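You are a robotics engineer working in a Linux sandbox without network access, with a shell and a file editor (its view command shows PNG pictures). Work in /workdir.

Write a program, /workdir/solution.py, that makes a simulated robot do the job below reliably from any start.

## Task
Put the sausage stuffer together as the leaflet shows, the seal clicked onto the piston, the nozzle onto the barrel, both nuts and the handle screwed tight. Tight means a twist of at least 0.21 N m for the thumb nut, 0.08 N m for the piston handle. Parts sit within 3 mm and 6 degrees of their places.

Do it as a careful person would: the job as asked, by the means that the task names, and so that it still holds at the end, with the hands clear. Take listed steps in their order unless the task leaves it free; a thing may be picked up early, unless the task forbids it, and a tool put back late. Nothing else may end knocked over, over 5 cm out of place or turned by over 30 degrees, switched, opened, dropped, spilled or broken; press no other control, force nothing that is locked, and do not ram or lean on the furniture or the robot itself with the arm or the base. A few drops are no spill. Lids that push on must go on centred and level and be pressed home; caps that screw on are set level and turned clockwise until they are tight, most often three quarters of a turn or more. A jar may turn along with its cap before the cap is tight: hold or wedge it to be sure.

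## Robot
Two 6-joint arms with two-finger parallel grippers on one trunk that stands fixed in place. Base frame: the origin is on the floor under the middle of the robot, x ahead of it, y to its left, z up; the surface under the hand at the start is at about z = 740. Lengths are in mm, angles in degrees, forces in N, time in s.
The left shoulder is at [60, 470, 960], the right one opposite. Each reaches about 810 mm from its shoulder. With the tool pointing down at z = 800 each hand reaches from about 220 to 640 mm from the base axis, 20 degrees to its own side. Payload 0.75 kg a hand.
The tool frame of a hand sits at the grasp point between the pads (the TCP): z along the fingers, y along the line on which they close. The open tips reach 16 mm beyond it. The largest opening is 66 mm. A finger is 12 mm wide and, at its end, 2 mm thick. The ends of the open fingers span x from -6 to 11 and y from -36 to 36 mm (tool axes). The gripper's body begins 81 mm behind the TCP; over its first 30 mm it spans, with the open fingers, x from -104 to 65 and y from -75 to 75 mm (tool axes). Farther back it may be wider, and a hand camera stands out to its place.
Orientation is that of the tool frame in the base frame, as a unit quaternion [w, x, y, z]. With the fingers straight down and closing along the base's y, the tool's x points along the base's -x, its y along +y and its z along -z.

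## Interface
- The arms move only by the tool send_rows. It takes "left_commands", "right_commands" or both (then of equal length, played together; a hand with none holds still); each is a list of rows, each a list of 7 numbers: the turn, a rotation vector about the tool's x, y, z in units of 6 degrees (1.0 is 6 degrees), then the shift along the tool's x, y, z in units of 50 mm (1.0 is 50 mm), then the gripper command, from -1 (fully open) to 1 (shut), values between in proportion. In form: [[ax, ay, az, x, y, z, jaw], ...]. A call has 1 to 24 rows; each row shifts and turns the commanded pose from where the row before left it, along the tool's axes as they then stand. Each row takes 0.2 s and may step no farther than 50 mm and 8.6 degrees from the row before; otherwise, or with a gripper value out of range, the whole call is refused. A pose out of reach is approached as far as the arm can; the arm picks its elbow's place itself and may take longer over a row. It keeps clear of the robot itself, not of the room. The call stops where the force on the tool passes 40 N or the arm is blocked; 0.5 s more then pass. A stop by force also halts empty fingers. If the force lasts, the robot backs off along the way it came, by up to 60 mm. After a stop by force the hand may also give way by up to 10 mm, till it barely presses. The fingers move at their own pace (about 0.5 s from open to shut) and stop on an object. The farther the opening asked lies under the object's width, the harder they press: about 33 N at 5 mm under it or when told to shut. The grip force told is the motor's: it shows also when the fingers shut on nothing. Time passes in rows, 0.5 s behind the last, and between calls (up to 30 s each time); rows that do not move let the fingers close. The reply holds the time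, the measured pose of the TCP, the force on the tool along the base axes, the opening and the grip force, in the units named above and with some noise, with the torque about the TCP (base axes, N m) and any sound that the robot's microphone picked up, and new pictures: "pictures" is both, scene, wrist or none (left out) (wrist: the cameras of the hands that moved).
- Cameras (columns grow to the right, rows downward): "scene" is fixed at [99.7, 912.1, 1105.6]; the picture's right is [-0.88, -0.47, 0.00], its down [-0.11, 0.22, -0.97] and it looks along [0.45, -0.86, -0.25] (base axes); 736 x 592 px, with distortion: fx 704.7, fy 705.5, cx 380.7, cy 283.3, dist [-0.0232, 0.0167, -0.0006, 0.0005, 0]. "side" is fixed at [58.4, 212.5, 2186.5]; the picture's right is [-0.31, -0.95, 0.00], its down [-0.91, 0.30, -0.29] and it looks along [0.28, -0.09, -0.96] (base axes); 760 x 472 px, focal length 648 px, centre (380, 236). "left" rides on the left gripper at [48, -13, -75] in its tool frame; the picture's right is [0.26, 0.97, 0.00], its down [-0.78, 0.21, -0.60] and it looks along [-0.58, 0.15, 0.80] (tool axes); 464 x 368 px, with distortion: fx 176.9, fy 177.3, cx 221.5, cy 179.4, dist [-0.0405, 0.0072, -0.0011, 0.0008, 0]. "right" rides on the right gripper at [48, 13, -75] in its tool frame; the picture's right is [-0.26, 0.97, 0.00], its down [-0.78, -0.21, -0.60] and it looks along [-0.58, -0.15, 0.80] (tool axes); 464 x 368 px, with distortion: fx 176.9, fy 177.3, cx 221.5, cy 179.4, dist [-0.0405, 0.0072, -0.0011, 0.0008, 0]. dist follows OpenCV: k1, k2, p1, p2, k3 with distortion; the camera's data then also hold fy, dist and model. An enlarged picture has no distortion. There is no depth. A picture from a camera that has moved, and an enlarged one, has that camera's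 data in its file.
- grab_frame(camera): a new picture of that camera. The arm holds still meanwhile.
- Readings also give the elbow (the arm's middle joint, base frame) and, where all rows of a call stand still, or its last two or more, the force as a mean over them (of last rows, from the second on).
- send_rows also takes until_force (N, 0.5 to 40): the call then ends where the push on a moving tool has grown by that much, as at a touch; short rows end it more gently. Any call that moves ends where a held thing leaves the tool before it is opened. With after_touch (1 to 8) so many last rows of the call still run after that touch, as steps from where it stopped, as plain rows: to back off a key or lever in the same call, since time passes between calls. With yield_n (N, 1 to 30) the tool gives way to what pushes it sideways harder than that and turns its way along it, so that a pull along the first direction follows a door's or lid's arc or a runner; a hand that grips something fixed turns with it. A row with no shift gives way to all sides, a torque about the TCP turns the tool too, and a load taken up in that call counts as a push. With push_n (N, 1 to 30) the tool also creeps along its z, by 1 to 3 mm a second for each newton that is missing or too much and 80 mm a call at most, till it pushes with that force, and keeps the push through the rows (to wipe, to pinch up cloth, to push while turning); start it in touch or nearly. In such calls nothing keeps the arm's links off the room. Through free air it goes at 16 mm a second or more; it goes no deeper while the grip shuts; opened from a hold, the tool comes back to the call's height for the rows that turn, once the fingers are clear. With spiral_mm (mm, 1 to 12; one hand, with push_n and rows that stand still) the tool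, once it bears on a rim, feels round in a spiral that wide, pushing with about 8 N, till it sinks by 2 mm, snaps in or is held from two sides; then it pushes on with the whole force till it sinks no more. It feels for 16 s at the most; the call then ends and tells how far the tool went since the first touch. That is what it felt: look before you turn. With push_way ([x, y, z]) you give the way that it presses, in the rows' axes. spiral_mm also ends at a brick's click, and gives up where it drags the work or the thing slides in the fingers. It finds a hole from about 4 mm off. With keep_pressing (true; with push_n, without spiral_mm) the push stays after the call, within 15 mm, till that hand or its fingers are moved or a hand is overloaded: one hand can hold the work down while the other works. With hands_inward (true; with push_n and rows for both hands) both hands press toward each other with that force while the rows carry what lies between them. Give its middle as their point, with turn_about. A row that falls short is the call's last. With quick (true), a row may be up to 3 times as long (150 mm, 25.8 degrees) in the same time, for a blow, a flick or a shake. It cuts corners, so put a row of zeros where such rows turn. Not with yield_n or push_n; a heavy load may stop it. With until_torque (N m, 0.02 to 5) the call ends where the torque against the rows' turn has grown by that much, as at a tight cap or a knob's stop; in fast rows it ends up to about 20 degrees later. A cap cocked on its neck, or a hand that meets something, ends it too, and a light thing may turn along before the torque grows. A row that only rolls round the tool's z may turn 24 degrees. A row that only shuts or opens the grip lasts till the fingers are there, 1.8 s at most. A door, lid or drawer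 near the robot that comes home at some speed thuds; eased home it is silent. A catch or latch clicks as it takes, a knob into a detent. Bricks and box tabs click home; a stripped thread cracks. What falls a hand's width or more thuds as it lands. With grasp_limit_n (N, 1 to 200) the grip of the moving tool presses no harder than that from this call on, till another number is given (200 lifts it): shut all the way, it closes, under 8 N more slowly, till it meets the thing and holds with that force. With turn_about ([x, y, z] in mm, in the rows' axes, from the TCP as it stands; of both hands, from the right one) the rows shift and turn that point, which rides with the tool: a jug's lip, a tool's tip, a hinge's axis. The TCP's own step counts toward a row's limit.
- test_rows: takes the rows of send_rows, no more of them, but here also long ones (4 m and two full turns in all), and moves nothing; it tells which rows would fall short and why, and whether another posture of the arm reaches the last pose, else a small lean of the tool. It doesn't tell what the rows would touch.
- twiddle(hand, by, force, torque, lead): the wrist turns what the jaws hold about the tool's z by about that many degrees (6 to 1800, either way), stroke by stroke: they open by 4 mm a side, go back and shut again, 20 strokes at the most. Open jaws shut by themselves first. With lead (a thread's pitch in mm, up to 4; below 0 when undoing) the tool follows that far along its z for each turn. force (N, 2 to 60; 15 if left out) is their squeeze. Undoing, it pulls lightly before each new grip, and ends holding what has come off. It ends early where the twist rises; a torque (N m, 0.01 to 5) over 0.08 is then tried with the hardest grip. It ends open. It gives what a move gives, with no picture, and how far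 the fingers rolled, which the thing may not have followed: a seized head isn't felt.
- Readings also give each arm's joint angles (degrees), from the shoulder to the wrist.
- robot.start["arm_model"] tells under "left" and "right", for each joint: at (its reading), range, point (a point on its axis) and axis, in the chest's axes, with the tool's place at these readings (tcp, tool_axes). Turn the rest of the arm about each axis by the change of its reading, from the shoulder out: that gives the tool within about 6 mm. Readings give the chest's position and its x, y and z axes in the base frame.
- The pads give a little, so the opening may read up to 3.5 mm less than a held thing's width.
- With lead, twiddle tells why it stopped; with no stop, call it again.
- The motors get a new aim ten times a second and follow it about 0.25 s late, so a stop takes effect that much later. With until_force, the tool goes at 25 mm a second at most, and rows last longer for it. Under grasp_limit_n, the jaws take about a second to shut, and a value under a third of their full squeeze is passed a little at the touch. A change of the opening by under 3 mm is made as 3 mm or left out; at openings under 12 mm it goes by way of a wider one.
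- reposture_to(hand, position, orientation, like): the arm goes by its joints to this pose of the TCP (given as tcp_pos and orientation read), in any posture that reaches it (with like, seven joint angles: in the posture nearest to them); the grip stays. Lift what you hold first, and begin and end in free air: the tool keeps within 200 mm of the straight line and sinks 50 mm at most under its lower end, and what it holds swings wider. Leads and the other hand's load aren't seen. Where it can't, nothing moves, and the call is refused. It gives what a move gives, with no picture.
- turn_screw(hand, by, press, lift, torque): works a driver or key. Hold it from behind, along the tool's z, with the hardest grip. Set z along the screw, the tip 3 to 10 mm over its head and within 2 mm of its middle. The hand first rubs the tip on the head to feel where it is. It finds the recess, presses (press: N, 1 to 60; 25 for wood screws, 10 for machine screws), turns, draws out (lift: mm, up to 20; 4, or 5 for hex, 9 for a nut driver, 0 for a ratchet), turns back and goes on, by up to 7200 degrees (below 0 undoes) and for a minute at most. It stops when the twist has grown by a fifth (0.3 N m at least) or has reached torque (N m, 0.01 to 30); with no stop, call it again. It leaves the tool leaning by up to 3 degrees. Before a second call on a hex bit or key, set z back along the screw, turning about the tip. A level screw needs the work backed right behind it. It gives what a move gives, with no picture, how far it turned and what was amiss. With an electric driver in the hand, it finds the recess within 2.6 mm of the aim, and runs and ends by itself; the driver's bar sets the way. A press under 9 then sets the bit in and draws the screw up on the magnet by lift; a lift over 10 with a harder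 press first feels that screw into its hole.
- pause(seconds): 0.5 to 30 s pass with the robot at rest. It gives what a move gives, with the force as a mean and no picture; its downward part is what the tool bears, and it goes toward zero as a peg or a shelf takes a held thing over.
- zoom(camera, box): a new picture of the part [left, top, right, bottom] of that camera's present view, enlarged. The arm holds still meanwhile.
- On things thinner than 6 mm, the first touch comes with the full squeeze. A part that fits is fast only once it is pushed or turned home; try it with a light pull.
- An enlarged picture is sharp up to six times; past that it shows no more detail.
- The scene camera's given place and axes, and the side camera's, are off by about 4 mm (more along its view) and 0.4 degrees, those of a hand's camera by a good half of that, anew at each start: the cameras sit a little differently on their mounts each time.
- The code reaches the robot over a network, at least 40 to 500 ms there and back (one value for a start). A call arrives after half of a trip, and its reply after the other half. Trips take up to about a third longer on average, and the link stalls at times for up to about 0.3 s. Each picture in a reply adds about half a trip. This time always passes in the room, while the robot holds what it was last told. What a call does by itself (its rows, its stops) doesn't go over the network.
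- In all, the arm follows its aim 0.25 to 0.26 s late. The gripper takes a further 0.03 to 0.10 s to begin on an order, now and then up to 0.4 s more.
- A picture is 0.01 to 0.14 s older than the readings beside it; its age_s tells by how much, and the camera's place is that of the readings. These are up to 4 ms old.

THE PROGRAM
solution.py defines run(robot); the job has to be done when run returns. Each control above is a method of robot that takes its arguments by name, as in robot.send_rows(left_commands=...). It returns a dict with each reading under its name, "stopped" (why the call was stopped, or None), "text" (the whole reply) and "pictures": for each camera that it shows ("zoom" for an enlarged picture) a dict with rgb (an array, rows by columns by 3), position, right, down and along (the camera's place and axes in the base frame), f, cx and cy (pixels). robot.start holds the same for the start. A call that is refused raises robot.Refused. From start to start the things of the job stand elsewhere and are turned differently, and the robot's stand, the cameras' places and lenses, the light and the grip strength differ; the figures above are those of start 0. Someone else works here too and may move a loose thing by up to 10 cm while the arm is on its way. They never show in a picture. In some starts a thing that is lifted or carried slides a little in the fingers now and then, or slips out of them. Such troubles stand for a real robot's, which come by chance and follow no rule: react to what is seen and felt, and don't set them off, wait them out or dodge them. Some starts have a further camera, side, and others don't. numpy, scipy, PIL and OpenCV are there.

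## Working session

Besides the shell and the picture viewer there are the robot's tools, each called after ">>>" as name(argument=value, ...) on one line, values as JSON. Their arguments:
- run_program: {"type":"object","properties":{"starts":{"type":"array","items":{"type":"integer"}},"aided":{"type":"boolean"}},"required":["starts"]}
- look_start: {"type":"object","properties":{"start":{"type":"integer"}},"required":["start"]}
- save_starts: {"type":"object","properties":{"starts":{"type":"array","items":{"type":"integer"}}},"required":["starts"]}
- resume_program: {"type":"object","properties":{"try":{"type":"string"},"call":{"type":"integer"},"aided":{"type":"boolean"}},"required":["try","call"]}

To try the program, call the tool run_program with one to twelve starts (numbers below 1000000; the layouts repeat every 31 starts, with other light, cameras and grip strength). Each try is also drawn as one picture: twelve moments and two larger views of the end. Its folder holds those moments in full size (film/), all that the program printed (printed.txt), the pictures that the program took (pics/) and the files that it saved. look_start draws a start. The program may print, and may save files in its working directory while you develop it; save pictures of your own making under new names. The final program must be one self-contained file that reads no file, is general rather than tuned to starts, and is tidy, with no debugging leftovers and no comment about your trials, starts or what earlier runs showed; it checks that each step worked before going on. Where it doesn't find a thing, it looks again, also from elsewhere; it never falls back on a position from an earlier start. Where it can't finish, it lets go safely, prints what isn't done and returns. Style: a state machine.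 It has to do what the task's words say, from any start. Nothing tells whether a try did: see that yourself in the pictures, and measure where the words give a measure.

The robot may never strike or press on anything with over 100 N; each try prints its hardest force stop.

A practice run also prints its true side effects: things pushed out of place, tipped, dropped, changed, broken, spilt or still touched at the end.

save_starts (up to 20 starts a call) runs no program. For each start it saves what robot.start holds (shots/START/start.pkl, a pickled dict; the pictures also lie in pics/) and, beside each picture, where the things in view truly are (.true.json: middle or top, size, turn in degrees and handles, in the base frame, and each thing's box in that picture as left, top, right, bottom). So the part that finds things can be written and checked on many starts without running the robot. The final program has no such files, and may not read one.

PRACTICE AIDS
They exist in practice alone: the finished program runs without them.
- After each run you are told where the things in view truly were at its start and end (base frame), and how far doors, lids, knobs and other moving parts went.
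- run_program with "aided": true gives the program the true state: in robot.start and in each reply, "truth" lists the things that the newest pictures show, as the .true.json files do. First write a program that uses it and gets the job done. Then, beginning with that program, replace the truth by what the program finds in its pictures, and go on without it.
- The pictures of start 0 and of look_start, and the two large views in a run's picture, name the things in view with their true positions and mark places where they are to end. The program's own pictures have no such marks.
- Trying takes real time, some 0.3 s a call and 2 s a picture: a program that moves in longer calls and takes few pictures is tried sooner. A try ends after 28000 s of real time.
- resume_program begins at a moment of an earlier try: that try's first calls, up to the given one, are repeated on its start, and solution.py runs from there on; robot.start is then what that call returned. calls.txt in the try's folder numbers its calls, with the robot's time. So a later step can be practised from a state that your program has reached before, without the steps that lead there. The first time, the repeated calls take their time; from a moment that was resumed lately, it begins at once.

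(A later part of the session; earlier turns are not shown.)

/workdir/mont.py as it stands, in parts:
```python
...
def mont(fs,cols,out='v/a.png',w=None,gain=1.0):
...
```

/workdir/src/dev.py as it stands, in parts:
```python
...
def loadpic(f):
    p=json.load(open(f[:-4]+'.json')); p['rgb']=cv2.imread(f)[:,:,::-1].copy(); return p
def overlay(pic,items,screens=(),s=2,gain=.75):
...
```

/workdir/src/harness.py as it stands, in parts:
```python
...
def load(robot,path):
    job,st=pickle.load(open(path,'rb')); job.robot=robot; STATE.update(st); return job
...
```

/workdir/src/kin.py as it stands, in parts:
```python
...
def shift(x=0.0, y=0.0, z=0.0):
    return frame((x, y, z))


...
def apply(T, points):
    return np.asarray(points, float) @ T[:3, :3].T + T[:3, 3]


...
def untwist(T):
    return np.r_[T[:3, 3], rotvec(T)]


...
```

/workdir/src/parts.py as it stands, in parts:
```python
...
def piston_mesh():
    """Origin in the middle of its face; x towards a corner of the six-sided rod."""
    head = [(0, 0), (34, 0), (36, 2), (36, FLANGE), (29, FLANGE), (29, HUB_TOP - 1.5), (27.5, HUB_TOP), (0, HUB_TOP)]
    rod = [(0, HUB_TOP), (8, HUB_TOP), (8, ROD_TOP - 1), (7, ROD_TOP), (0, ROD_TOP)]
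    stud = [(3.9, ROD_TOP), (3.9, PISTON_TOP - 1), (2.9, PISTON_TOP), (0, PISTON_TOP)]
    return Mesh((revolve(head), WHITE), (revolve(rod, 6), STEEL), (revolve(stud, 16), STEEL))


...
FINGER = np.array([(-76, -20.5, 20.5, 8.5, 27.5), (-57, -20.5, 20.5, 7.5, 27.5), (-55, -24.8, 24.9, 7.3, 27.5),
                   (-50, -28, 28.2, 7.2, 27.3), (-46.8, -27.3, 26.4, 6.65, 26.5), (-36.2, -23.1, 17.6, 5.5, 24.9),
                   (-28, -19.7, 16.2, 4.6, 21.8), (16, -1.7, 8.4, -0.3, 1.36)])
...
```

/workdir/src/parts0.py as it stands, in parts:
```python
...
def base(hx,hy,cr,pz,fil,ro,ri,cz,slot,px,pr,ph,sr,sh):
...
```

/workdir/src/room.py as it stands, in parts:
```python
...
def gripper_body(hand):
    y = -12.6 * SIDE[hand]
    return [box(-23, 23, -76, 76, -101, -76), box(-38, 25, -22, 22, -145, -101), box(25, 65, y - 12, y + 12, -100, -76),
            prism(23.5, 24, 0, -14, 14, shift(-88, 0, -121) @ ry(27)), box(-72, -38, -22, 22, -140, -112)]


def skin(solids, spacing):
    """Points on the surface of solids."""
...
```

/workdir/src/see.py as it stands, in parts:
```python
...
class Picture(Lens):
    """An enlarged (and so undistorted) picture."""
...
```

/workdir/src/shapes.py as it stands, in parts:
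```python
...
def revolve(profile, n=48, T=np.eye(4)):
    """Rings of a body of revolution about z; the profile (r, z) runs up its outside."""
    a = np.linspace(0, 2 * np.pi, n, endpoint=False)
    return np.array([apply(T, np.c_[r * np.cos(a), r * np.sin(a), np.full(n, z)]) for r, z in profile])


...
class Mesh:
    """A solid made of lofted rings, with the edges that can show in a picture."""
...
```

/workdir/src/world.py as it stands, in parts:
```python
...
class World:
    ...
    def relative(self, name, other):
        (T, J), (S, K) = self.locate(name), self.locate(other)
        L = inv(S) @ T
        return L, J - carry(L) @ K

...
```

```bash
cd /workdir/src; cat rig.py hands.py harness.py dev.py; cat ../offline.py ../mont.py
```

```text
from arm import *

# ----------------------------------------------------------------- looking


def lens_pixels(lens, points):
    """Where points before a camera appear in its own picture; not a number outside its view."""
    xy = points[:, :2] / np.maximum(points[:, 2:], 1e-3)
    square = (xy ** 2).sum(1, keepdims=True)
    k1, k2 = lens.get("dist", (0, 0))[:2]
    uv = [lens["cx"], lens["cy"]] + lens["f"] * xy * (1 + k1 * square + k2 * square ** 2)
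    inside = (points[:, 2] > 10) & (square[:, 0] < 3.5) & (uv >= 0).all(1) & (uv <= lens["size"]).all(1)
    return np.where(inside[:, None], uv, np.nan)


def ball(middle, radius):
    return middle + radius * unit(np.indices((3, 3, 3)).reshape(3, -1).T - 0.999)


class Rig:
    """The robot with its two arms, its cameras and the world model."""

    def __init__(self, robot):
        self.robot, self.world, self.reply = robot, World(), robot.start
        self.arms = {hand: Arm(self, hand) for hand in SIDE}
        self.lenses = {}
        for name, data in robot.start["pictures"].items():
            self.lenses[name] = {**data, "rgb": None, "size": np.array(data["rgb"].shape[1::-1])}
            if name not in SIDE:
                self.world.put(name + " camera", camera_frame(data), (4, 4, 8, 0.4, 0.4, 0.4))

    def call(self, control, **arguments):
        self.reply = getattr(self.robot, control)(**arguments)
        for arm in self.arms.values():
            arm.note(self.reply)
        return self.reply

    def points(self, name):
        if name in SIDE:
            tips = FINGER_POINTS[FINGER_POINTS[:, 2] > -36] + [0, self.world.openings[name] / 2, 0]
            return apply(self.world.pose(name), np.r_[tips, tips * [1, -1, 1]])
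        return apply(self.world.pose(name), PART_POINTS[kind_of(name)])

    def frame_box(self, camera, points, margin=8.0):
        """The part of a camera's view that shows the points, or None if it shows none."""
        lens = self.lenses[camera]
        uv = lens_pixels(lens, apply(inv(self.world.pose(camera + " camera")), points))
        if np.isnan(uv).all():
            return None
        low, high, size = np.nanmin(uv, 0) - margin, np.nanmax(uv, 0) + margin, lens["size"]
        half = size / 2 * np.clip(((high - low) / size).max(), 1 / 6, 1)
        middle = np.clip((low + high) / 2, half, size - half)
        return [int(round(x)) for x in (*(middle - half), *(middle + half))]

    def zoom(self, camera, box=None):
        box = box or [0, 0, *map(int, self.lenses[camera]["size"])]
        picture = Picture(self.robot.zoom(camera=camera, box=box)["pictures"]["zoom"])
        if camera in SIDE:
            self.arms[camera].note_picture(picture)
        return picture

    def read(self, picture, camera, names, least=0.4):
        """Fit things to a picture, and take in those that agree with it."""
        seen = {}
        for name in names:
            fit = self.world.fit(picture, camera + " camera", name)
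            if fit.count >= 20 and fit.score > least and fit.surprise < 6:
                self.world.accept(camera + " camera", name, fit)
                seen[name] = fit
        return seen

    def look(self, camera, names, points=None):
        """Take an enlarged picture of things (or of given points on them) and correct the model by it."""
        points = np.concatenate([self.points(name) for name in names]) if points is None else points
        T, covariance, _ = self.world.expect(names[0], camera + " camera")
        middle = apply(inv(self.world.pose(names[0])), points.mean(0))
        A = carry(frame(middle))[:3]
        blur = math.sqrt(np.trace(A @ covariance @ A.T)) / max(np.linalg.norm(apply(T, middle)), 50)
        box = self.frame_box(camera, points, 6 + 2 * blur * self.lenses[camera]["f"])
        return {} if box is None else self.read(self.zoom(camera, box), camera, names)

    def foresee(self, camera, names, points, watch):
        """The variances of `watch` (rows over the state) that a look would leave."""
        world, lens, P = self.world, self.lenses[camera], self.world.P
        box = self.frame_box(camera, points)
        if box is not None:
            scale = lens["size"][0] / (box[2] - box[0])
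            view = Lens(lens["f"] * scale, (np.array([lens["cx"], lens["cy"]]) - box[:2]) * scale, lens["size"])
            for name in names:
                T, J = world.relative(name, camera + " camera")
                outline = Outline(view, world.meshes(name), T, world.screens(camera + " camera", name), spacing=12)
                if len(outline) >= 10:
                    G = outline.project(T)[2]
                    H, noise = G.T @ G, world.expect(name, camera + " camera")[2]
                    P = P - P @ J.T @ np.linalg.inv(np.eye(6) + H @ (J @ P @ J.T + noise)) @ H @ J @ P
        return np.einsum("ij,jk,ik->i", watch, P, watch)

    def best_view(self, hand, names, points, watch, tried=()):
        """The clear posture from which a free hand's camera would tell most, and what it would leave."""
        arm, room = self.arms[hand], Room(self.world, hand)
        options = [q for q in viewpoints(hand, points.mean(0)) if all(abs(q - old).max() > 8 for old in tried)]
        kept, best = self.world.joints[hand], (np.inf, None)
        count = 0
        for k in RANDOM.permutation(len(options)):
            T = forward(hand, options[k])
            if count < 16 and room.clearance(options[k], arm.opening, arm.load, T=T) > 14:
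                count += 1
                self.world.joints[hand] = self.world.solve(hand, T, options[k])
                if self.world.joints[hand] is not None:
                    left = self.foresee(hand, names, points, watch).sum()
                    best = min(best, (left, options[k]), key=lambda option: option[0])
        self.world.joints[hand] = kept
        return best

    def measure(self, name, other, pivot, needed, points=None, free=(), looks=4):
        """Look from the most telling sides until one frame is known against another within `needed`
        (at `pivot`). The hands `free` may move for it. Returns the things that were seen."""
        world, seen, tried = self.world, set(), []
        names = [n for n in (other, name) if n not in SIDE and n is not None]
        points = np.concatenate([self.points(n) for n in names]) if points is None else points
        cameras = [camera for camera in self.lenses if camera != "side"]
        for _ in range(looks):
            if seen and (world.doubt(name, other, pivot) < needed).all():
                break
            watch = carry(pivot) @ world.relative(name, other)[1] / np.array(needed)[:, None]
            options = [(self.foresee(camera, names, points, watch).sum(), camera, None) for camera in cameras]
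            if not options or min(options)[0] > 1.5:
                for hand in free:
                    left, q = self.best_view(hand, names, points, watch, tried)
                    options += [] if q is None else [(1.3 * left, hand, q)]
            if not options:
                break
            _, camera, q = min(options, key=lambda option: option[0])
            if q is not None:
                tried.append(q)
                try:
                    self.arms[camera].travel(forward(camera, q))
                except NoWay:
                    continue
            cameras = [c for c in cameras if c != camera]
            seen |= set(self.look(camera, names, points))
        return seen
from rig import *

# ------------------------------------------------------------- taking hold

BACK_OFF = 45.0


class Hands(Rig):
    """Taking, carrying and letting go."""

    def park(self, hand):
        home = tool_frame((330, 400 * SIDE[hand], 1060), 180 - 12 * SIDE[hand])
        if gap(self.arms[hand].pose, home)[0] > 60:
            self.arms[hand].travel(home)

    def go(self, hand, goal, opening=None):
        """Travel to a pose, with the other arm out of the way if need be."""
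        try:
            self.arms[hand].travel(goal, opening)
        except NoWay:
            self.park(OTHER[hand])
            self.arms[hand].travel(goal, opening)

    def choose(self, name, ways, hands=tuple(SIDE), mating=(), grasps=None):
        """The easiest hand, grasp and way for moving a part. A way is a list of poses the part has to take."""
        at, options = self.world.pose(name), []
        for hand in hands:
            for grasp in grasps or GRASPS[kind_of(name)]:
                taking = [posture(hand, T) for T in (at @ grasp.pose, at @ grasp.pose @ shift(z=-BACK_OFF))]
                if any(q is None for q in taking):
                    continue
                for way in ways:
                    giving = [posture(hand, T @ grasp.pose) for T in way]
                    if all(q is not None for q in giving):
                        cost = grasp.cost + strain(taking[0]) + max([strain(q) for q in giving], default=0)
                        options.append((cost, hand, grasp, way, taking, giving))
        rooms = {hand: Room(self.world, hand, other_arm=False) for hand in hands}
        spare, best = {}, (np.inf,)
        for cost, hand, grasp, way, taking, giving in sorted(options, key=lambda option: option[0])[:400]:
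            if cost > best[0]:
                break
            room, load = rooms[hand], [(name, inv(grasp.pose))]
            if (hand, grasp) not in spare:
                spare[hand, grasp] = min(room.clearance(q, grasp.opening, gripped=[name], T=forward(hand, q))
                                         for q in taking)
            least = spare[hand, grasp]
            for q in giving:
                if least > 1:
                    least = min(least, room.clearance(q, grasp.opening, load, mating, [*mating, "table"], forward(hand, q)))
            if least > 1:
                best = min(best, (cost + (max(12 - least, 0) / 5) ** 2, hand, grasp, way), key=lambda option: option[0])
        return best[1:] or None

    def take(self, hand, name, grasp):
        """Close the fingers on a part."""
        world, arm = self.world, self.arms[hand]
        self.go(hand, world.pose(name) @ grasp.pose @ shift(z=-BACK_OFF), grasp.opening)
        if name not in self.look(hand, [name]):
            raise Trouble(f"the {name} is not where it was")
        arm.glide(world.pose(name) @ grasp.pose @ shift(z=-28))
        arm.settle(world.pose(name) @ grasp.pose @ shift(z=-28), 1.5)
        self.look(hand, [name])
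        goal = world.pose(name) @ grasp.pose
        arm.glide(goal, 7)
        arm.settle(goal, 0.8)
        arm.jaws(0)
        arm.jaws(0)
        if abs(arm.opening - grasp.width + 1) > 4:
            raise Trouble(f"the fingers did not close on the {name}")
        self.hold(hand, name, grasp)

    def hold(self, hand, name, grasp):
        held = self.world.relative(name, hand)[0]
        held = shift(y=-(held @ grasp.pose)[1, 3]) @ held
        self.world.put(name, held, EXACT, hand)
        self.world.loosen(name, (1.2, 0.8, 1.2, 3, 3, 3), inv(held))

    def let_go(self, hand, name, parent, opening):
        self.arms[hand].jaws(opening)
        self.world.attach(name, parent)
from dev import *
import rig as R, os, builtins
from hands import *
os.makedirs('ov',exist_ok=True)
LOG=open('log.txt','a')
def say(*a): print(*a,file=LOG,flush=True)
STATE={'n':0,'calls':0,'wrench':[]}
def fmt(T): return '(%.1f %.1f %.1f | yaw %.1f tilt %.1f)'%(*T[:3,3],yaw_of(T),tilt_of(T))
def _read(self,picture,camera,names,least=0.4,_o=R.Rig.read):
    W=self.world; fits=[]; of=W.fit
    def fit(p,c,n,start=None):
        T0=W.relative(n,c)[0]; f=of(p,c,n,start); fits.append((n,f,untwist(inv(T0)@f.pose),W.screens(c,n))); return f
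    W.fit=fit
    try: seen=_o(self,picture,camera,names,least)
    finally: del W.fit
    STATE['n']+=1
    say('  pic %d %s f=%.0f:'%(STATE['n'],camera,picture.f),'; '.join('%s%s %.2f n%d s%.1f %s'%(n,'' if n in seen else ' REJECT',f.score,f.count,f.surprise,np.round(d,1)) for n,f,d,_ in fits))
    from see import Outline
    im=(255*(picture.rgb[:,:,::-1]/255.)**.75).astype(np.uint8).copy()
    for n,f,_,scr in fits:
        o=Outline(picture,W.meshes(n),f.pose,scr,spacing=6)
        if len(o):
            for p in o.project(f.pose)[0]: cv2.circle(im,tuple(int(x) for x in p*16),12,(0,255,0) if n in seen else (255,0,255),-1,cv2.LINE_AA,4)
    cv2.imwrite('ov/%03d.jpg'%STATE['n'],im)
    return seen
R.Rig.read=_read
def _call(self,control,_o=R.Rig.call,**k):
    r=_o(self,control,**k); STATE['calls']+=1
    for t in r.get('truth',[]): STATE.setdefault('truth',{})[t['name']]=t
    extra=[l for l in r['text'].split('\n') if not l.startswith(('clock','left_','right_','left joints','right joints','chest','stops so far','picture','truth')) and l.strip()]
    if control!='zoom' and (r['stopped'] or extra): say('  call',STATE['calls'],control,r['stopped'],' / '.join(extra)[:400])
    return r
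R.Rig.call=_call
def _zoom(self,camera,box=None,_o=R.Rig.zoom):
    STATE['calls']+=1; return _o(self,camera,box)
R.Rig.zoom=_zoom
def seed(job,start):
    W=job.world; tr=truth(start)
    for n,ts in tr.items():
        if n not in NAME: continue
        k=NAME[n]; ts=sorted([t for t in ts if t['centre'][0]<560 or k!='tray'],key=lambda t:-t['centre'][1])
        for i,t in enumerate(ts):
            name=k if k not in('nut','tray') else ('left ','right ')[i if len(ts)>1 else int(t['centre'][1]<0)]+k
            T=true_pose(t)
            if k=='tray': T[2,3]=740
            W.put(name,T,(3,3,.3,.3,.3,3))
def save(job,tag):
    robot=job.robot; job.robot=None
    pickle.dump((job,STATE),open('state_%s.pkl'%tag,'wb')); job.robot=robot
    say('SAVED',tag,'at call',STATE['calls'])
def load(robot,path):
    job,st=pickle.load(open(path,'rb')); job.robot=robot; STATE.update(st); return job
def status(job,hand,tag=''):
    a=job.arms[hand]; say(tag,'tool',fmt(a.pose),'open %.1f'%a.opening,'F',np.round(a.force,1),'M',a.torque,'call',STATE['calls'])
def calibrate(job,hand):
    W=job.world; a=job.arms[hand]; B=W.pose('base'); c=B[:3,3]+[0,0,60]
    home=bearing(shoulder(hand)-c)
    for side,height,lean,dist in ((0,50,5,300),(-55,40,15,260),(55,55,-10,260),(10,20,35,260)):
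        T=tool_frame((0,0,0),home+side,lean); eye=c+dist*(heading(home+side)*np.cos(np.radians(height))+UP*np.sin(np.radians(height)))
        T=frame(eye-(T@CAMERA_MOUNT[hand])[:3,3])@T
        if posture(hand,T) is None: say('skip',side); continue
        try: job.go(hand,T,66)
        except NoWay as e: say(e); continue
        job.look(hand,['base'])
        if side in(0,55): job.look(hand,[hand])
    say(hand,'errors',W.errors[hand][:6],'doubt',W.doubt(hand,'base'))

def rel(job,name,other,tag=''):
    h=[h for h in SIDE if job.world.rides_on(name,h)]
    say(tag,name,'in',other,fmt(job.world.relative(name,other)[0]),'sd',np.round(job.world.doubt(name,other),1),'F',np.round(job.arms[h[0]].force,1) if h else '','call',STATE['calls'])
def inhand(job,hand,name,grasp): say('in hand',untwist(job.world.relative(name,hand)[0]@grasp.pose),job.world.doubt(name,hand),'open',job.arms[hand].opening)

def bring(job,hand,name,target,seat,out,entry,needed,radius=55,focus=None):
    W=job.world; a=job.arms[hand]; out=np.array(out,float)
    def tool(x): return W.pose(target)@frame(x*out)@seat@inv(W.relative(name,hand)[0])
    job.go(hand,tool(entry+16))
    for x in (entry+10,entry+5):
        a.glide(tool(x))
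        job.measure(name,target,np.eye(4),needed,ball(apply(W.pose(target),seat[:3,3]+out*entry if focus is None else focus),radius),free=[OTHER[hand]])
        rel(job,name,target)
    d=-W.pose(target)[:3,:3]@out
    a.settle(tool(entry+3),.6,W.relative(name,hand)[0][:3,3],d); rel(job,name,target,'settled')
    return tool,d
def fetch(job,name,target,seats,out,entry,mating,hands=tuple(SIDE)):
    W=job.world; B=W.pose(target); out=np.array(out,float)
    hand,grasp,way=job.choose(name,[[B@frame(x*out)@s for x in (0,entry+16)] for s in seats],hands,mating=mating)
    say('TAKE',name,hand,'lean %.0f'%(180-tilt_of(grasp.pose)),fmt(grasp.pose)); a=job.arms[hand]
    job.park(OTHER[hand])
    job.take(hand,name,grasp); status(job,hand,'taken')
    a.glide(shift(z=40)@a.pose); status(job,hand,'lifted')
    job.look(hand,[name]); inhand(job,hand,name,grasp)
    return hand,a,grasp,inv(B)@way[0]
import pickle,time
from kin import *
def pose(r,h):
    q=r[h+'_orientation']; return frame(r[h+'_tcp_pos'],Rotation.from_quat([q[1],q[2],q[3],q[0]]).as_matrix())
def joints(r,h): return np.delete(r[h+'_joint angles'],2)
class A0:
    def __init__(s,robot,h):
        s.r=robot;s.h=h;s.cmd=pose(robot.start,h);s.last=robot.start;s.jaw=-1;s.log=[]
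        s.band=np.array([.2,.6,.6,.3,.3,.5])
    @property
    def T(s): return pose(s.last,s.h)
    @property
    def q(s): return inverse(s.h,s.T,joints(s.last,s.h))
    def send(s,Ts,**k):
        for i in range(0,len(Ts),24):
            rows=[]
            for T in Ts[i:i+24]:
                D=inv(s.cmd)@T; rows.append(list(rotvec(D)/6)+list(D[:3,3]/50)+[s.jaw]); s.cmd=T
            s.last=s.r.send_rows(**{s.h+'_commands':rows},**k)
            s.log.append((s.cmd,{a:b for a,b in s.last.items() if a!='pictures'}))
            if s.last['stopped']: print('STOP',s.last['stopped']); break
        return s.last
    def line(s,T,step=40,still=0,**k):
        d,a=gap(s.cmd,T); n=int(max(d/step,a/8))+1
        return s.send([blend(s.cmd,T,(i+1)/n) for i in range(n)]+[T]*still,**k)
    def settle(s,T,n=4,show=False):
        qs=inverse(s.h,T,s.q)
        for i in range(n):
            q=s.q; c=inverse(s.h,s.cmd,q); e=qs-q; lag=c-q
            if show: print('   ',np.round(s.T[:3,3]-T[:3,3],1),np.round(e,2),np.round(lag,2))
            if gap(s.T,T)[0]<.3 and gap(s.T,T)[1]<.3: break
            tol=np.array([.02,.03,.04,.1,.07,.2])
            new=c.copy()
            for j in range(6):
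                if abs(e[j])<tol[j]: continue
                sg=np.sign(e[j])
                new[j]=qs[j]+sg*max(sg*lag[j],.7*s.band[j])
            s.send([forward(s.h,new)]*2)
        if show: print('  =',np.round(s.T[:3,3]-T[:3,3],1),np.round(qs-s.q,2))
def truth(r): 
    d={}
    for t in r.get('truth',[]): d.setdefault(t['name'],[]).append(t)
    return d
def cam_of(p): return frame(p['position'],np.array([p['right'],p['down'],p['along']]).T)
import json
def loadpic(f):
    p=json.load(open(f[:-4]+'.json')); p['rgb']=cv2.imread(f)[:,:,::-1].copy(); return p
def overlay(pic,items,screens=(),s=2,gain=.75):
    from see import Outline
    im=cv2.resize((255*(pic.rgb[:,:,::-1]/255.)**gain).astype(np.uint8),None,fx=s,fy=s,interpolation=cv2.INTER_CUBIC)
    for group,T in items:
        o=Outline(pic,group,T,screens,spacing=5)
        if not len(o.points): continue
        uv,n,J=o.project(T); off,w,_=o.match(T,.7)
        for p,a,b in zip(uv,off,w):
            cv2.circle(im,tuple(int(x) for x in ((p+.5)*s-.5)*16),14,(0,255,0) if abs(a)<1 and b>.3 else (255,128,0),-1,cv2.LINE_AA,4)
    return im
NAME={'stuffer base':'base','stuffer barrel':'barrel','sausage nozzle':'nozzle','stuffer piston':'piston','piston seal':'seal','guide bridge':'bridge','thumb nut':'nut','piston handle':'handle','parts tray':'tray'}
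def true_pose(t):
    n=NAME.get(t['name']); c=t['centre']; z=t['foot_top_z'][0]; y=t['yaw']
    if n in('base','bridge','tray'): return frame((c[0],c[1],z))@rz(y-90)
    if n=='barrel': return frame((c[0],c[1],z))@rz(y-90)@shift(-17)
    if n=='nozzle': return frame(c)@rz(y-90)@shift(-50)
    if n=='nut': y+=30
    return frame((c[0],c[1],z))@rz(y)
np.set_printoptions(suppress=True,linewidth=170,precision=2)
import sys; sys.path.insert(0,'/workdir/src')
import os; os.makedirs('/tmp/off',exist_ok=True); os.chdir('/tmp/off')
from harness import *
L=pickle.load(open('/workdir/layouts.pkl','rb'))
class Fake:
    def __init__(s,n):
        s.start=pickle.load(open(f'/workdir/shots/{n}/start.pkl','rb')); s.start['truth']=[t for ts in L[n].values() for t in ts]
def make(n,cls=Hands):
    r=Fake(n); job=cls(r); seed(job,r.start); return job
if __name__=='__main__':
    job=make(24); W=job.world; seat=shift(z=PLATE)
    t=time.time(); hand,grasp,way=job.choose('barrel',[[W.pose('base')@shift(z=z)@seat for z in (0,45)]],mating=['base']); print(time.time()-t,hand,fmt(grasp.pose))
    t=time.time(); p=route(Room(W,hand),job.arms[hand].q,inverse(hand,W.pose('barrel')@grasp.pose@shift(z=-45)),26); print(time.time()-t,len(p))
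    t=time.time(); watch=W.relative('barrel','base')[1]; print(job.best_view('right',['base'],job.points('base'),watch),time.time()-t)
import cv2,sys,numpy as np,glob
def mont(fs,cols,out='v/a.png',w=None,gain=1.0):
    ims=[cv2.imread(f) if isinstance(f,str) else f for f in fs]
    W=w or max(i.shape[1] for i in ims)
    ims=[cv2.resize(i,(W,int(i.shape[0]*W/i.shape[1])),interpolation=cv2.INTER_AREA if W<i.shape[1] else cv2.INTER_CUBIC) for i in ims]
    if gain!=1: ims=[(255*(i/255.)**(1/gain)).astype(np.uint8) for i in ims]
    for f,i in zip(fs,ims):
        if isinstance(f,str): cv2.putText(i,f.split('/')[-1][:-4],(3,14),0,.45,(0,255,255),1)
    rows=[]
    for k in range(0,len(ims),cols):
        r=ims[k:k+cols];H=max(i.shape[0] for i in r)
        r=[np.pad(i,((0,H-i.shape[0]),(0,0),(0,0))) for i in r]
        while len(r)<cols: r.append(r[0]*0)
        rows.append(np.hstack(r))
    cv2.imwrite(out,np.vstack(rows))
if __name__=='__main__':
    mont(sys.argv[4:],int(sys.argv[1]),w=int(sys.argv[2]) or None,gain=float(sys.argv[3]))
```

```bash
cd /workdir; cat runs/022_start55/log.txt | cut -c1-260; ls runs/022_start55/ov; python mont.py 2 600 1 runs/022_start55/ov/037.jpg runs/022_start55/ov/038.jpg runs/022_start55/ov/039.jpg runs/022_start55/ov/040.jpg
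```

```text
  pic 29 scene f=2001: piston 0.68 n811 s2.3 [ 4.7 -1.3  4.   0.4 -0.3 -0.4]
  pic 30 right f=219: piston 0.60 n394 s2.7 [-0.1  4.5  4.3  0.4 -0.2  0. ]
TAKE seal right lean 32 (-20.8 -26.0 19.0 | yaw -30.0 tilt 148.0)
  pic 31 right f=478: seal 0.92 n521 s0.9 [-0.3  1.3  0.2 -0.1 -0.3  0.4]
  pic 32 right f=514: seal 0.90 n608 s0.9 [-0.1  0.1 -0.3 -0.1 -0.1  0.1]
taken tool (397.9 -254.9 762.9 | yaw -117.5 tilt 147.9) open 7.0 F [-0.3  0.   0. ] M [-0.07 -0.02  0.04] call 117
lifted tool (398.4 -254.3 803.3 | yaw -117.5 tilt 148.1) open 7.0 F [ 2.   1.5 -1.8] M [-0.01 -0.01  0.  ] call 118
  pic 33 right f=380: seal 0.85 n439 s1.5 [ 2.3 -1.6 -0.3  0.  -1.7 -2.5]
in hand [ 0.46  0.28  1.24 -0.62  1.54  2.65] [0.2  0.21 0.43 0.31 0.39 0.93] open 7.0
SAVED sealheld at call 119
  pic 34 right f=310: piston REJECT 0.22 n44 s0.5 [ 0.3  0.1  0.1 -0.  -0.1  0. ]; seal 0.82 n360 s0.4 [ 0.   0.   0.   0.1 -0.   0.1]
  pic 35 scene f=2884: piston REJECT 0.25 n257 s0.5 [ 0.3 -0.3  0.4 -0.  -0.   0. ]; seal 0.94 n704 s3.0 [ 0.6 -2.1 -0.6 -0.2  0.9 -0.3]
 seal in piston (-2.4 -3.0 198.4 | yaw 0.0 tilt 0.9) sd [0.7 0.5 0.6 0.2 0.2 1.5] F [0.1 0.2 0.5] call 123
  pic 36 right f=293: piston REJECT 0.38 n29 s0.2 [ 0.1  0.   0.1 -0.   0.   0. ]; seal 0.81 n339 s0.2 [ 0. -0. -0.  0. -0. -0.]
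 seal in piston (0.3 -0.2 193.6 | yaw -0.1 tilt 0.3) sd [0.7 0.5 0.6 0.2 0.2 1.4] F [-0.3  0.1  0.9] call 125
settled seal in piston (0.3 -0.2 193.6 | yaw -0.1 tilt 0.3) sd [0.7 0.5 0.6 0.2 0.2 1.4] F [-0.3  0.1  0.9] call 125
in hand [ 0.64  0.26  1.15 -0.76  1.14  2.63] [0.16 0.17 0.32 0.21 0.21 0.57] open 7.0
  pic 37 right f=306: piston 0.60 n248 s2.2 [-0.9  0.1 -0.4 -0.2 -0.2 -0.3]; seal 0.83 n287 s0.5 [ 0.1 -0.  -0.1  0.  -0.   0. ]
 seal in piston (-0.6 0.7 40.7 | yaw 0.3 tilt 0.5) sd [0.2 0.2 0.5 0.2 0.2 1.3] F [1.1 0.3 0.8] call 127
  pic 38 scene f=3737: piston 0.66 n840 s2.0 [ 2.8 -1.7  3.3 -0.1  0.1  0.4]; seal 0.98 n694 s1.8 [-1.2  0.8 -0.6 -0.1  0.1  0. ]
 seal in piston (-0.7 -0.5 27.5 | yaw -0.0 tilt 0.6) sd [0.2 0.2 0.2 0.1 0.1 0.8] F [-1.2 -2.2  1.7] call 129
in hand [ 0.65  0.26  1.07 -0.85  1.23  2.55] [0.15 0.16 0.31 0.18 0.18 0.44] open 7.0
 seal in piston (-0.3 -0.3 22.3 | yaw 0.1 tilt 0.6) sd [0.2 0.2 0.3 0.1 0.1 0.8] F [ 2.1  1.1 -1.6] call 131
SAVED sealhover at call 131
push seal in piston (-0.9 -0.2 18.8 | yaw 0.4 tilt 0.1) sd [0.2 0.2 0.3 0.1 0.1 0.8] F [ 0.5 -0.1  0.7] call 132
push seal in piston (-0.8 -0.4 18.0 | yaw 0.3 tilt 0.1) sd [0.2 0.2 0.3 0.1 0.1 0.8] F [-3.9 -0.2  7.6] call 133
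push seal in piston (-0.7 -0.5 17.9 | yaw -0.1 tilt 0.1) sd [0.2 0.2 0.3 0.1 0.1 0.8] F [-3.6 -0.4  9.3] call 134
  pic 39 right f=403: piston 0.44 n273 s1.8 [-2.1  2.7  0.  -0.1 -0.1 -0.4]; seal 0.73 n348 s2.9 [ 4.1  1.   0.6  4.1 -1.7 -0.1]
  pic 40 scene f=3722: piston REJECT 0.21 n712 s4.5 [ 2.2  0.1  1.3 -0.2  0.2  1.6]; seal REJECT 0.29 n727 s1.7 [-0.8  0.3 -2.1  0.3 -0.6 -0.1]
 seal in piston (2.6 0.4 18.5 | yaw -0.2 tilt 4.6) sd [0.3 0.3 0.7 0.6 0.8 1.1] F  call 139
SAVED sealon at call 139
029.jpg
030.jpg
031.jpg
032.jpg
033.jpg
034.jpg
035.jpg
036.jpg
037.jpg
038.jpg
039.jpg
040.jpg
```

View /workdir/v/a.png

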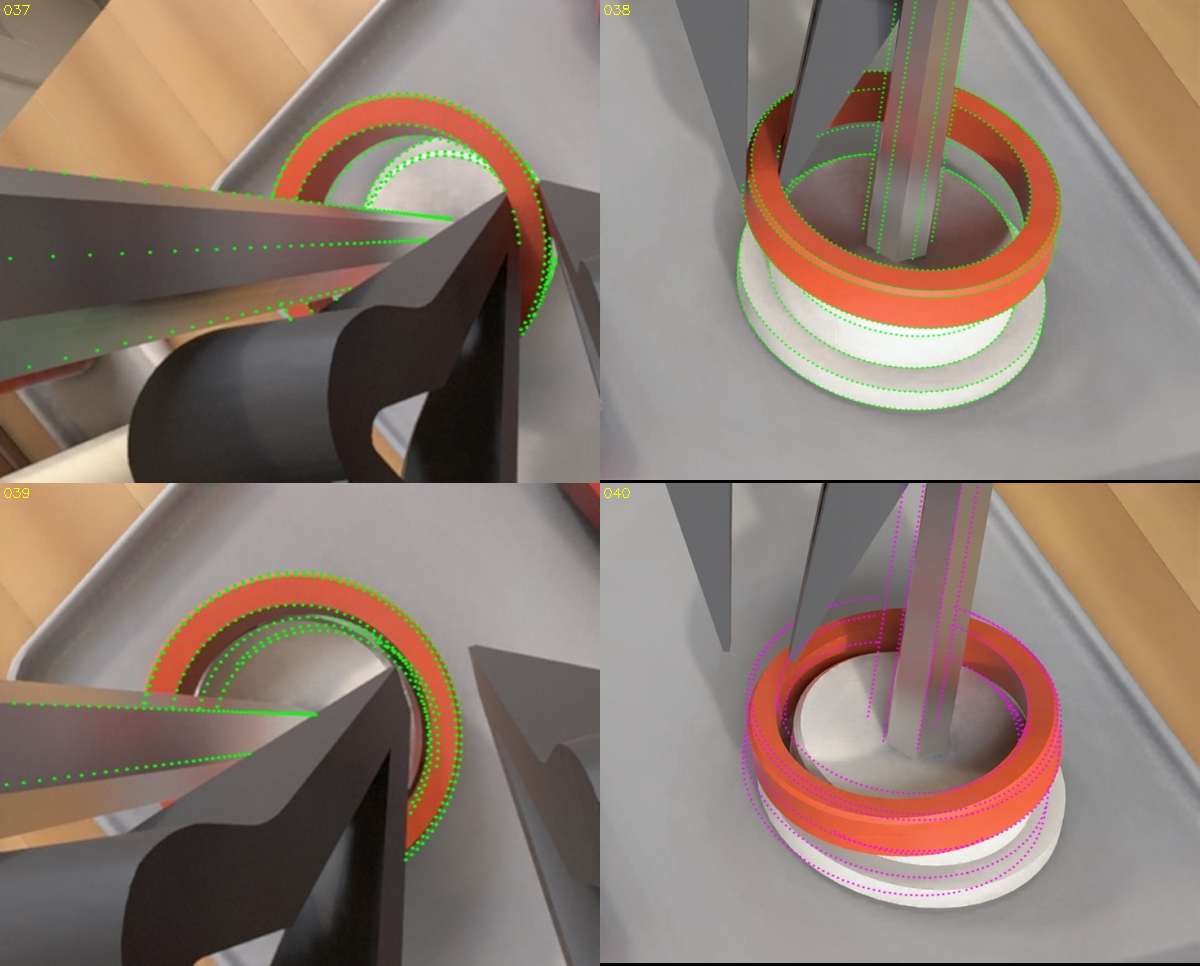

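View /workdir/start0/pics/000_scene.png

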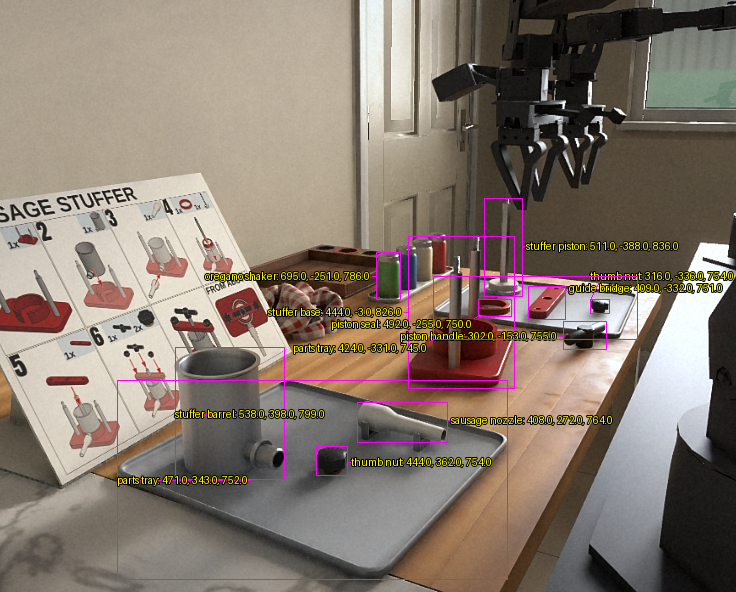

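```bash
cd /workdir; ls runs/022_start55/pics | grep png | tail -14; python - <<'E'
import cv2,glob
fs=sorted(glob.glob('runs/022_start55/pics/*zoom*.png'))
print(fs[-12:])
from mont import mont
mont([fs[-12],fs[-11],fs[-3],fs[-1]],2,w=736,gain=1.2)
E
```

```text
126_zoom.png
130_zoom.png
133_zoom.png
136_zoom.png
138_zoom.png
146_zoom.png
149_zoom.png
150_zoom.png
152_zoom.png
155_zoom.png
157_zoom.png
167_zoom.png
168_zoom.png
['runs/022_start55/pics/130_zoom.png', 'runs/022_start55/pics/133_zoom.png', 'runs/022_start55/pics/136_zoom.png', 'runs/022_start55/pics/138_zoom.png', 'runs/022_start55/pics/146_zoom.png', 'runs/022_start55/pics/149_zoom.png', 'runs/022_start55/pics/150_zoom.png', 'runs/022_start55/pics/152_zoom.png', 'runs/022_start55/pics/155_zoom.png', 'runs/022_start55/pics/157_zoom.png', 'runs/022_start55/pics/167_zoom.png', 'runs/022_start55/pics/168_zoom.png']
```

View /workdir/v/a.png

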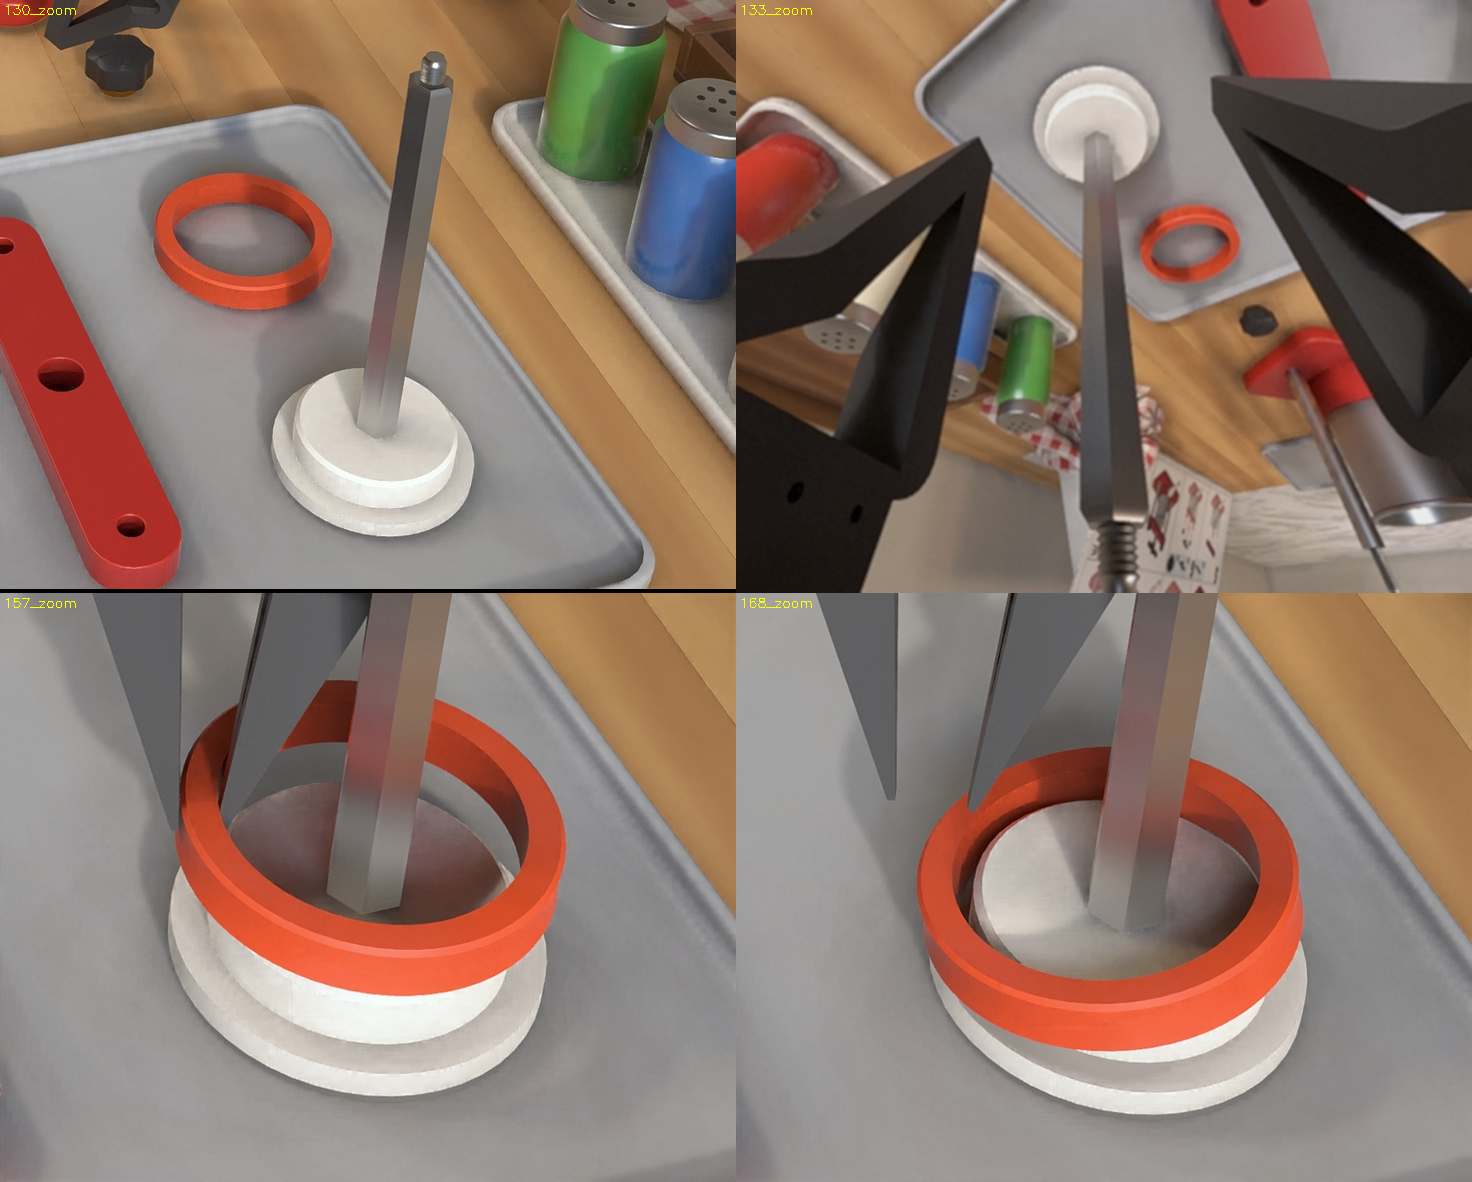

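```bash
cd /workdir; cat > t11.py <<'E'
import sys; sys.path.insert(0,'/workdir/src')
import os; os.makedirs('/tmp/off',exist_ok=True); os.chdir('/tmp/off')
from harness import *
job,st=pickle.load(open('/workdir/runs/022_start55/state_sealheld.pkl','rb')); W=job.world
def pm(R=36,F=8,H=29,HT=20,ch=1.5,r=8,RT=175,T=184,fc=2):
    head=[(0,0),(R-fc,0),(R,fc),(R,F),(H,F),(H,HT-ch),(H-ch,HT),(0,HT)]
    rod=[(0,HT),(r,HT),(r,RT-1),(r-1,RT),(0,RT)]
    stud=[(3.9,RT),(3.9,T-1),(2.9,T),(0,T)]
    return Mesh((revolve(head),WHITE),(revolve(rod,6),STEEL),(revolve(stud,16),STEEL))
p=Picture(loadpic('/workdir/runs/022_start55/pics/130_zoom.png'))
T0=W.relative('piston','scene camera')[0]
cov=np.diag(np.square([3,3,3,.5,.5,5]))
best=(0,)
for y in range(0,60,10):
    f=Fit(p,[(pm(),np.eye(4))],T0@rz(y),cov); print(y,f.score,untwist(inv(T0)@f.pose))
    best=max(best,(f.score,f.pose),key=lambda x:x[0])
T=best[1]; base=dict(R=36,F=8,H=29,HT=20,ch=1.5,r=8,RT=175,T=184,fc=2)
for it in range(2):
  for k,st in dict(r=.3,RT=1,T=1,H=.25,HT=.5,F=.5,ch=.4,fc=.6).items():
    sc=[]
    for d in (-2,-1,0,1,2):
        f=Fit(p,[(pm(**{**base,k:base[k]+d*st}),np.eye(4))],T,cov,start=T); sc.append((round(f.score,3),base[k]+d*st,f.pose))
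    b=max(sc,key=lambda x:x[0]); print(k,[s[:2] for s in sc]); base[k]=b[1]; T=b[2]
print(base,untwist(inv(T0)@T))
cv2.imwrite('/workdir/v/a.png',overlay(p,[([(pm(**base),np.eye(4))],T)])[50:1150,450:1050])
E
python t11.py
```

```text
0 0.6783808469772339 [ 2.   -1.27  2.42  0.03 -0.05 -0.13]
10 1.0582036972045898 [ 1.82 -1.23  2.31 -0.12  0.32 30.2 ]
20 1.0553061962127686 [ 1.76 -1.2   2.23 -0.16  0.32 29.69]
30 1.0545077323913574 [ 1.1  -0.78  1.49 -0.    0.45 29.85]
40 1.0612798929214478 [ 1.07 -0.76  1.46 -0.    0.45 29.99]
50 1.0597797632217407 [ 1.13 -0.8   1.53 -0.02  0.42 30.11]
r [(0.909, 7.4), (1.009, 7.7), (1.059, 8.0), (0.981, 8.3), (0.911, 8.6)]
RT [(1.058, 173), (1.066, 174), (1.061, 175), (1.048, 176), (1.053, 177)]
T [(1.063, 182), (1.072, 183), (1.065, 184), (1.056, 185), (1.054, 186)]
H [(1.014, 28.5), (1.072, 28.75), (1.073, 29.0), (0.984, 29.25), (0.888, 29.5)]
HT [(0.963, 19.0), (1.038, 19.5), (1.071, 20.0), (1.036, 20.5), (0.969, 21.0)]
F [(0.948, 7.0), (1.016, 7.5), (1.067, 8.0), (1.052, 8.5), (1.007, 9.0)]
ch [(0.946, 0.7), (1.002, 1.1), (1.067, 1.5), (1.049, 1.9), (0.969, 2.3)]
fc [(0.986, 0.8), (1.065, 1.4), (1.068, 2.0), (1.001, 2.6), (0.966, 3.2)]
r [(0.925, 7.4), (1.026, 7.7), (1.068, 8.0), (0.997, 8.3), (0.904, 8.6)]
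RT [(1.063, 172), (1.077, 173), (1.068, 174), (1.063, 175), (1.064, 176)]
T [(1.064, 181), (1.074, 182), (1.077, 183), (1.06, 184), (1.056, 185)]
H [(1.016, 28.5), (1.071, 28.75), (1.076, 29.0), (0.989, 29.25), (0.895, 29.5)]
HT [(0.967, 19.0), (1.039, 19.5), (1.076, 20.0), (1.04, 20.5), (0.971, 21.0)]
F [(0.949, 7.0), (1.014, 7.5), (1.073, 8.0), (1.06, 8.5), (1.003, 9.0)]
ch [(0.954, 0.7), (1.01, 1.1), (1.078, 1.5), (1.058, 1.9), (0.966, 2.3)]
fc [(0.984, 0.8), (1.063, 1.4), (1.076, 2.0), (1.006, 2.6), (0.965, 3.2)]
{'R': 36, 'F': 8.0, 'H': 29.0, 'HT': 20.0, 'ch': 1.5, 'r': 8.0, 'RT': 173, 'T': 183, 'fc': 2.0} [ 2.28 -1.52  2.83 -0.24  0.24 29.73]
```

View /workdir/v/a.png

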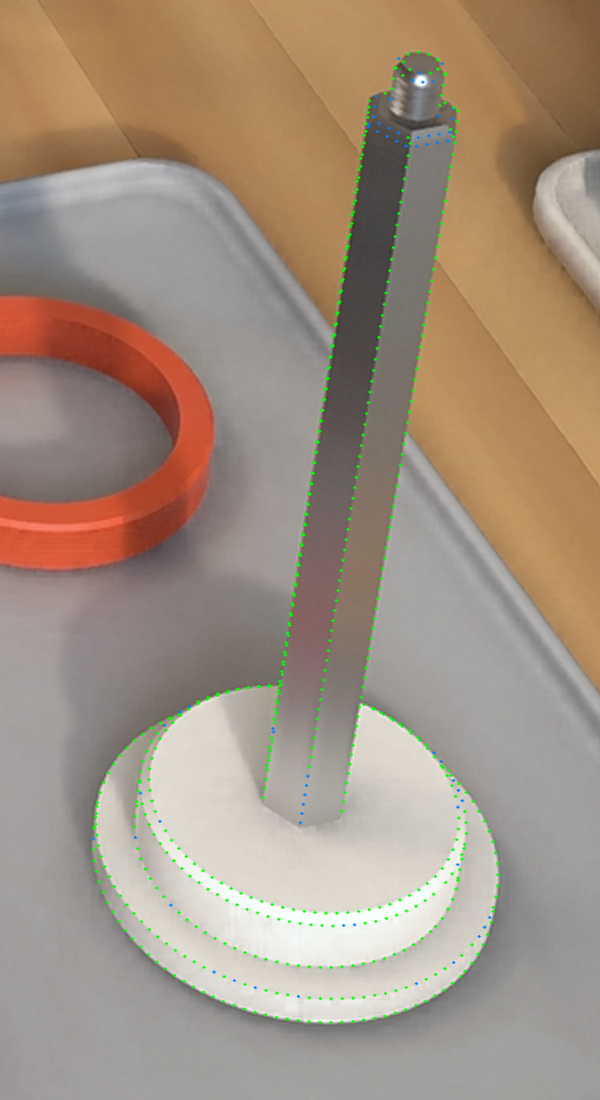

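```bash
cd /workdir; sed -i 's/rod = \[(0, HUB_TOP), (8, HUB_TOP), (8, ROD_TOP - 1), (7, ROD_TOP), (0, ROD_TOP)\]/rod = [(0, HUB_TOP), (8, HUB_TOP), (8, ROD_TOP), (0, ROD_TOP)]/' src/parts.py; sed -i "s/if n=='nut': y+=30/if n in('nut','piston'): y+=30/" src/dev.py
cat > t12.py <<'E'
import sys; sys.path.insert(0,'/workdir/src')
from dev import *
from hands import *
z=np.arange(16,-76,-1.0); x0,x1,y0,y1=(np.interp(z,FINGER[:,0],FINGER[:,k]) for k in (1,2,3,4))
FP=np.concatenate([np.c_[x0+s*(x1-x0),y,z] for s in np.linspace(0,1,15) for y in (y0,y1)])
body=skin(gripper_body('right'),3)
def rod(P,top): 
    r=np.hypot(P[:,0],P[:,1])-8; h=P[:,2]-top
    return np.hypot(np.maximum(r,0),np.maximum(h,0)).min() if (np.maximum(r,h)>0).all() else np.maximum(r,h).min()
for lean in (-20,-25,-32,-37,-42,-50,-60,40,45,49,54,60):
  out=[]
  for side in (90,-90):
    T=shift(z=16)@nip((32.9,-2*np.sign(side*lean),5.5),side,lean)
    for op in (7,14):
        f=FP+[0,op/2,0]; out.append(rod(apply(T,np.r_[f,f*[1,-1,1]]),184))
    out.append(rod(apply(T,body),184)); out.append(apply(T,body)[:,2].min())
  T=nip((0,0,20),0,lean); f=FP+[0,31.5,0]
  print(lean,np.round(out,1),'press: rod',round(rod(apply(T,body),184),1),'floor',apply(T,body)[:,2].min().round(1),apply(T,f)[:,2].min().round(1))
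E
python t12.py
```

```text
-20 [-6.1 -7.3 -1.6 94.  -6.1 -7.3 -1.6 94. ] press: rod -7.4 floor 92.5 20.0
-25 [-5.9 -7.8  6.6 82.1 -5.9 -7.8  0.3 82.1] press: rod -7.4 floor 80.6 20.0
-32 [-0.1 -0.7 17.8 64.6 -0.1 -0.7  0.3 64.6] press: rod -7.4 floor 63.1 20.0
-37 [ 4.6  2.1 25.5 51.7  4.6  2.1  0.3 51.7] press: rod -5.8 floor 50.2 20.0
-42 [ 7.   4.4 27.  38.6  7.   4.4  5.  38.6] press: rod 4.0 floor 37.1 20.0
-50 [ 9.9  7.1 34.2 17.4  9.9  7.1 18.9 17.4] press: rod 19.6 floor 15.9 20.0
-60 [12.5  9.5 47.6 -8.9 12.5  9.5 37.1 -8.9] press: rod 38.3 floor -10.4 20.0
40 [ 0.6 -1.7  0.9 55.5  0.6 -1.7  0.9 55.5] press: rod 2.5 floor 54.0 19.9
45 [ 4.   1.7  0.9 46.5  4.   1.7  0.9 46.5] press: rod -5.1 floor 45.0 19.9
49 [ 6.4  3.8  6.3 39.1  6.4  3.8  6.3 39.1] press: rod 5.2 floor 37.6 19.9
54 [ 8.7  6.  18.5 29.7  8.7  6.  18.5 29.7] press: rod 18.9 floor 28.2 19.9
60 [10.9  8.1 34.1 18.4 10.9  8.1 34.1 18.4] press: rod 35.2 floor 16.9 19.9
```

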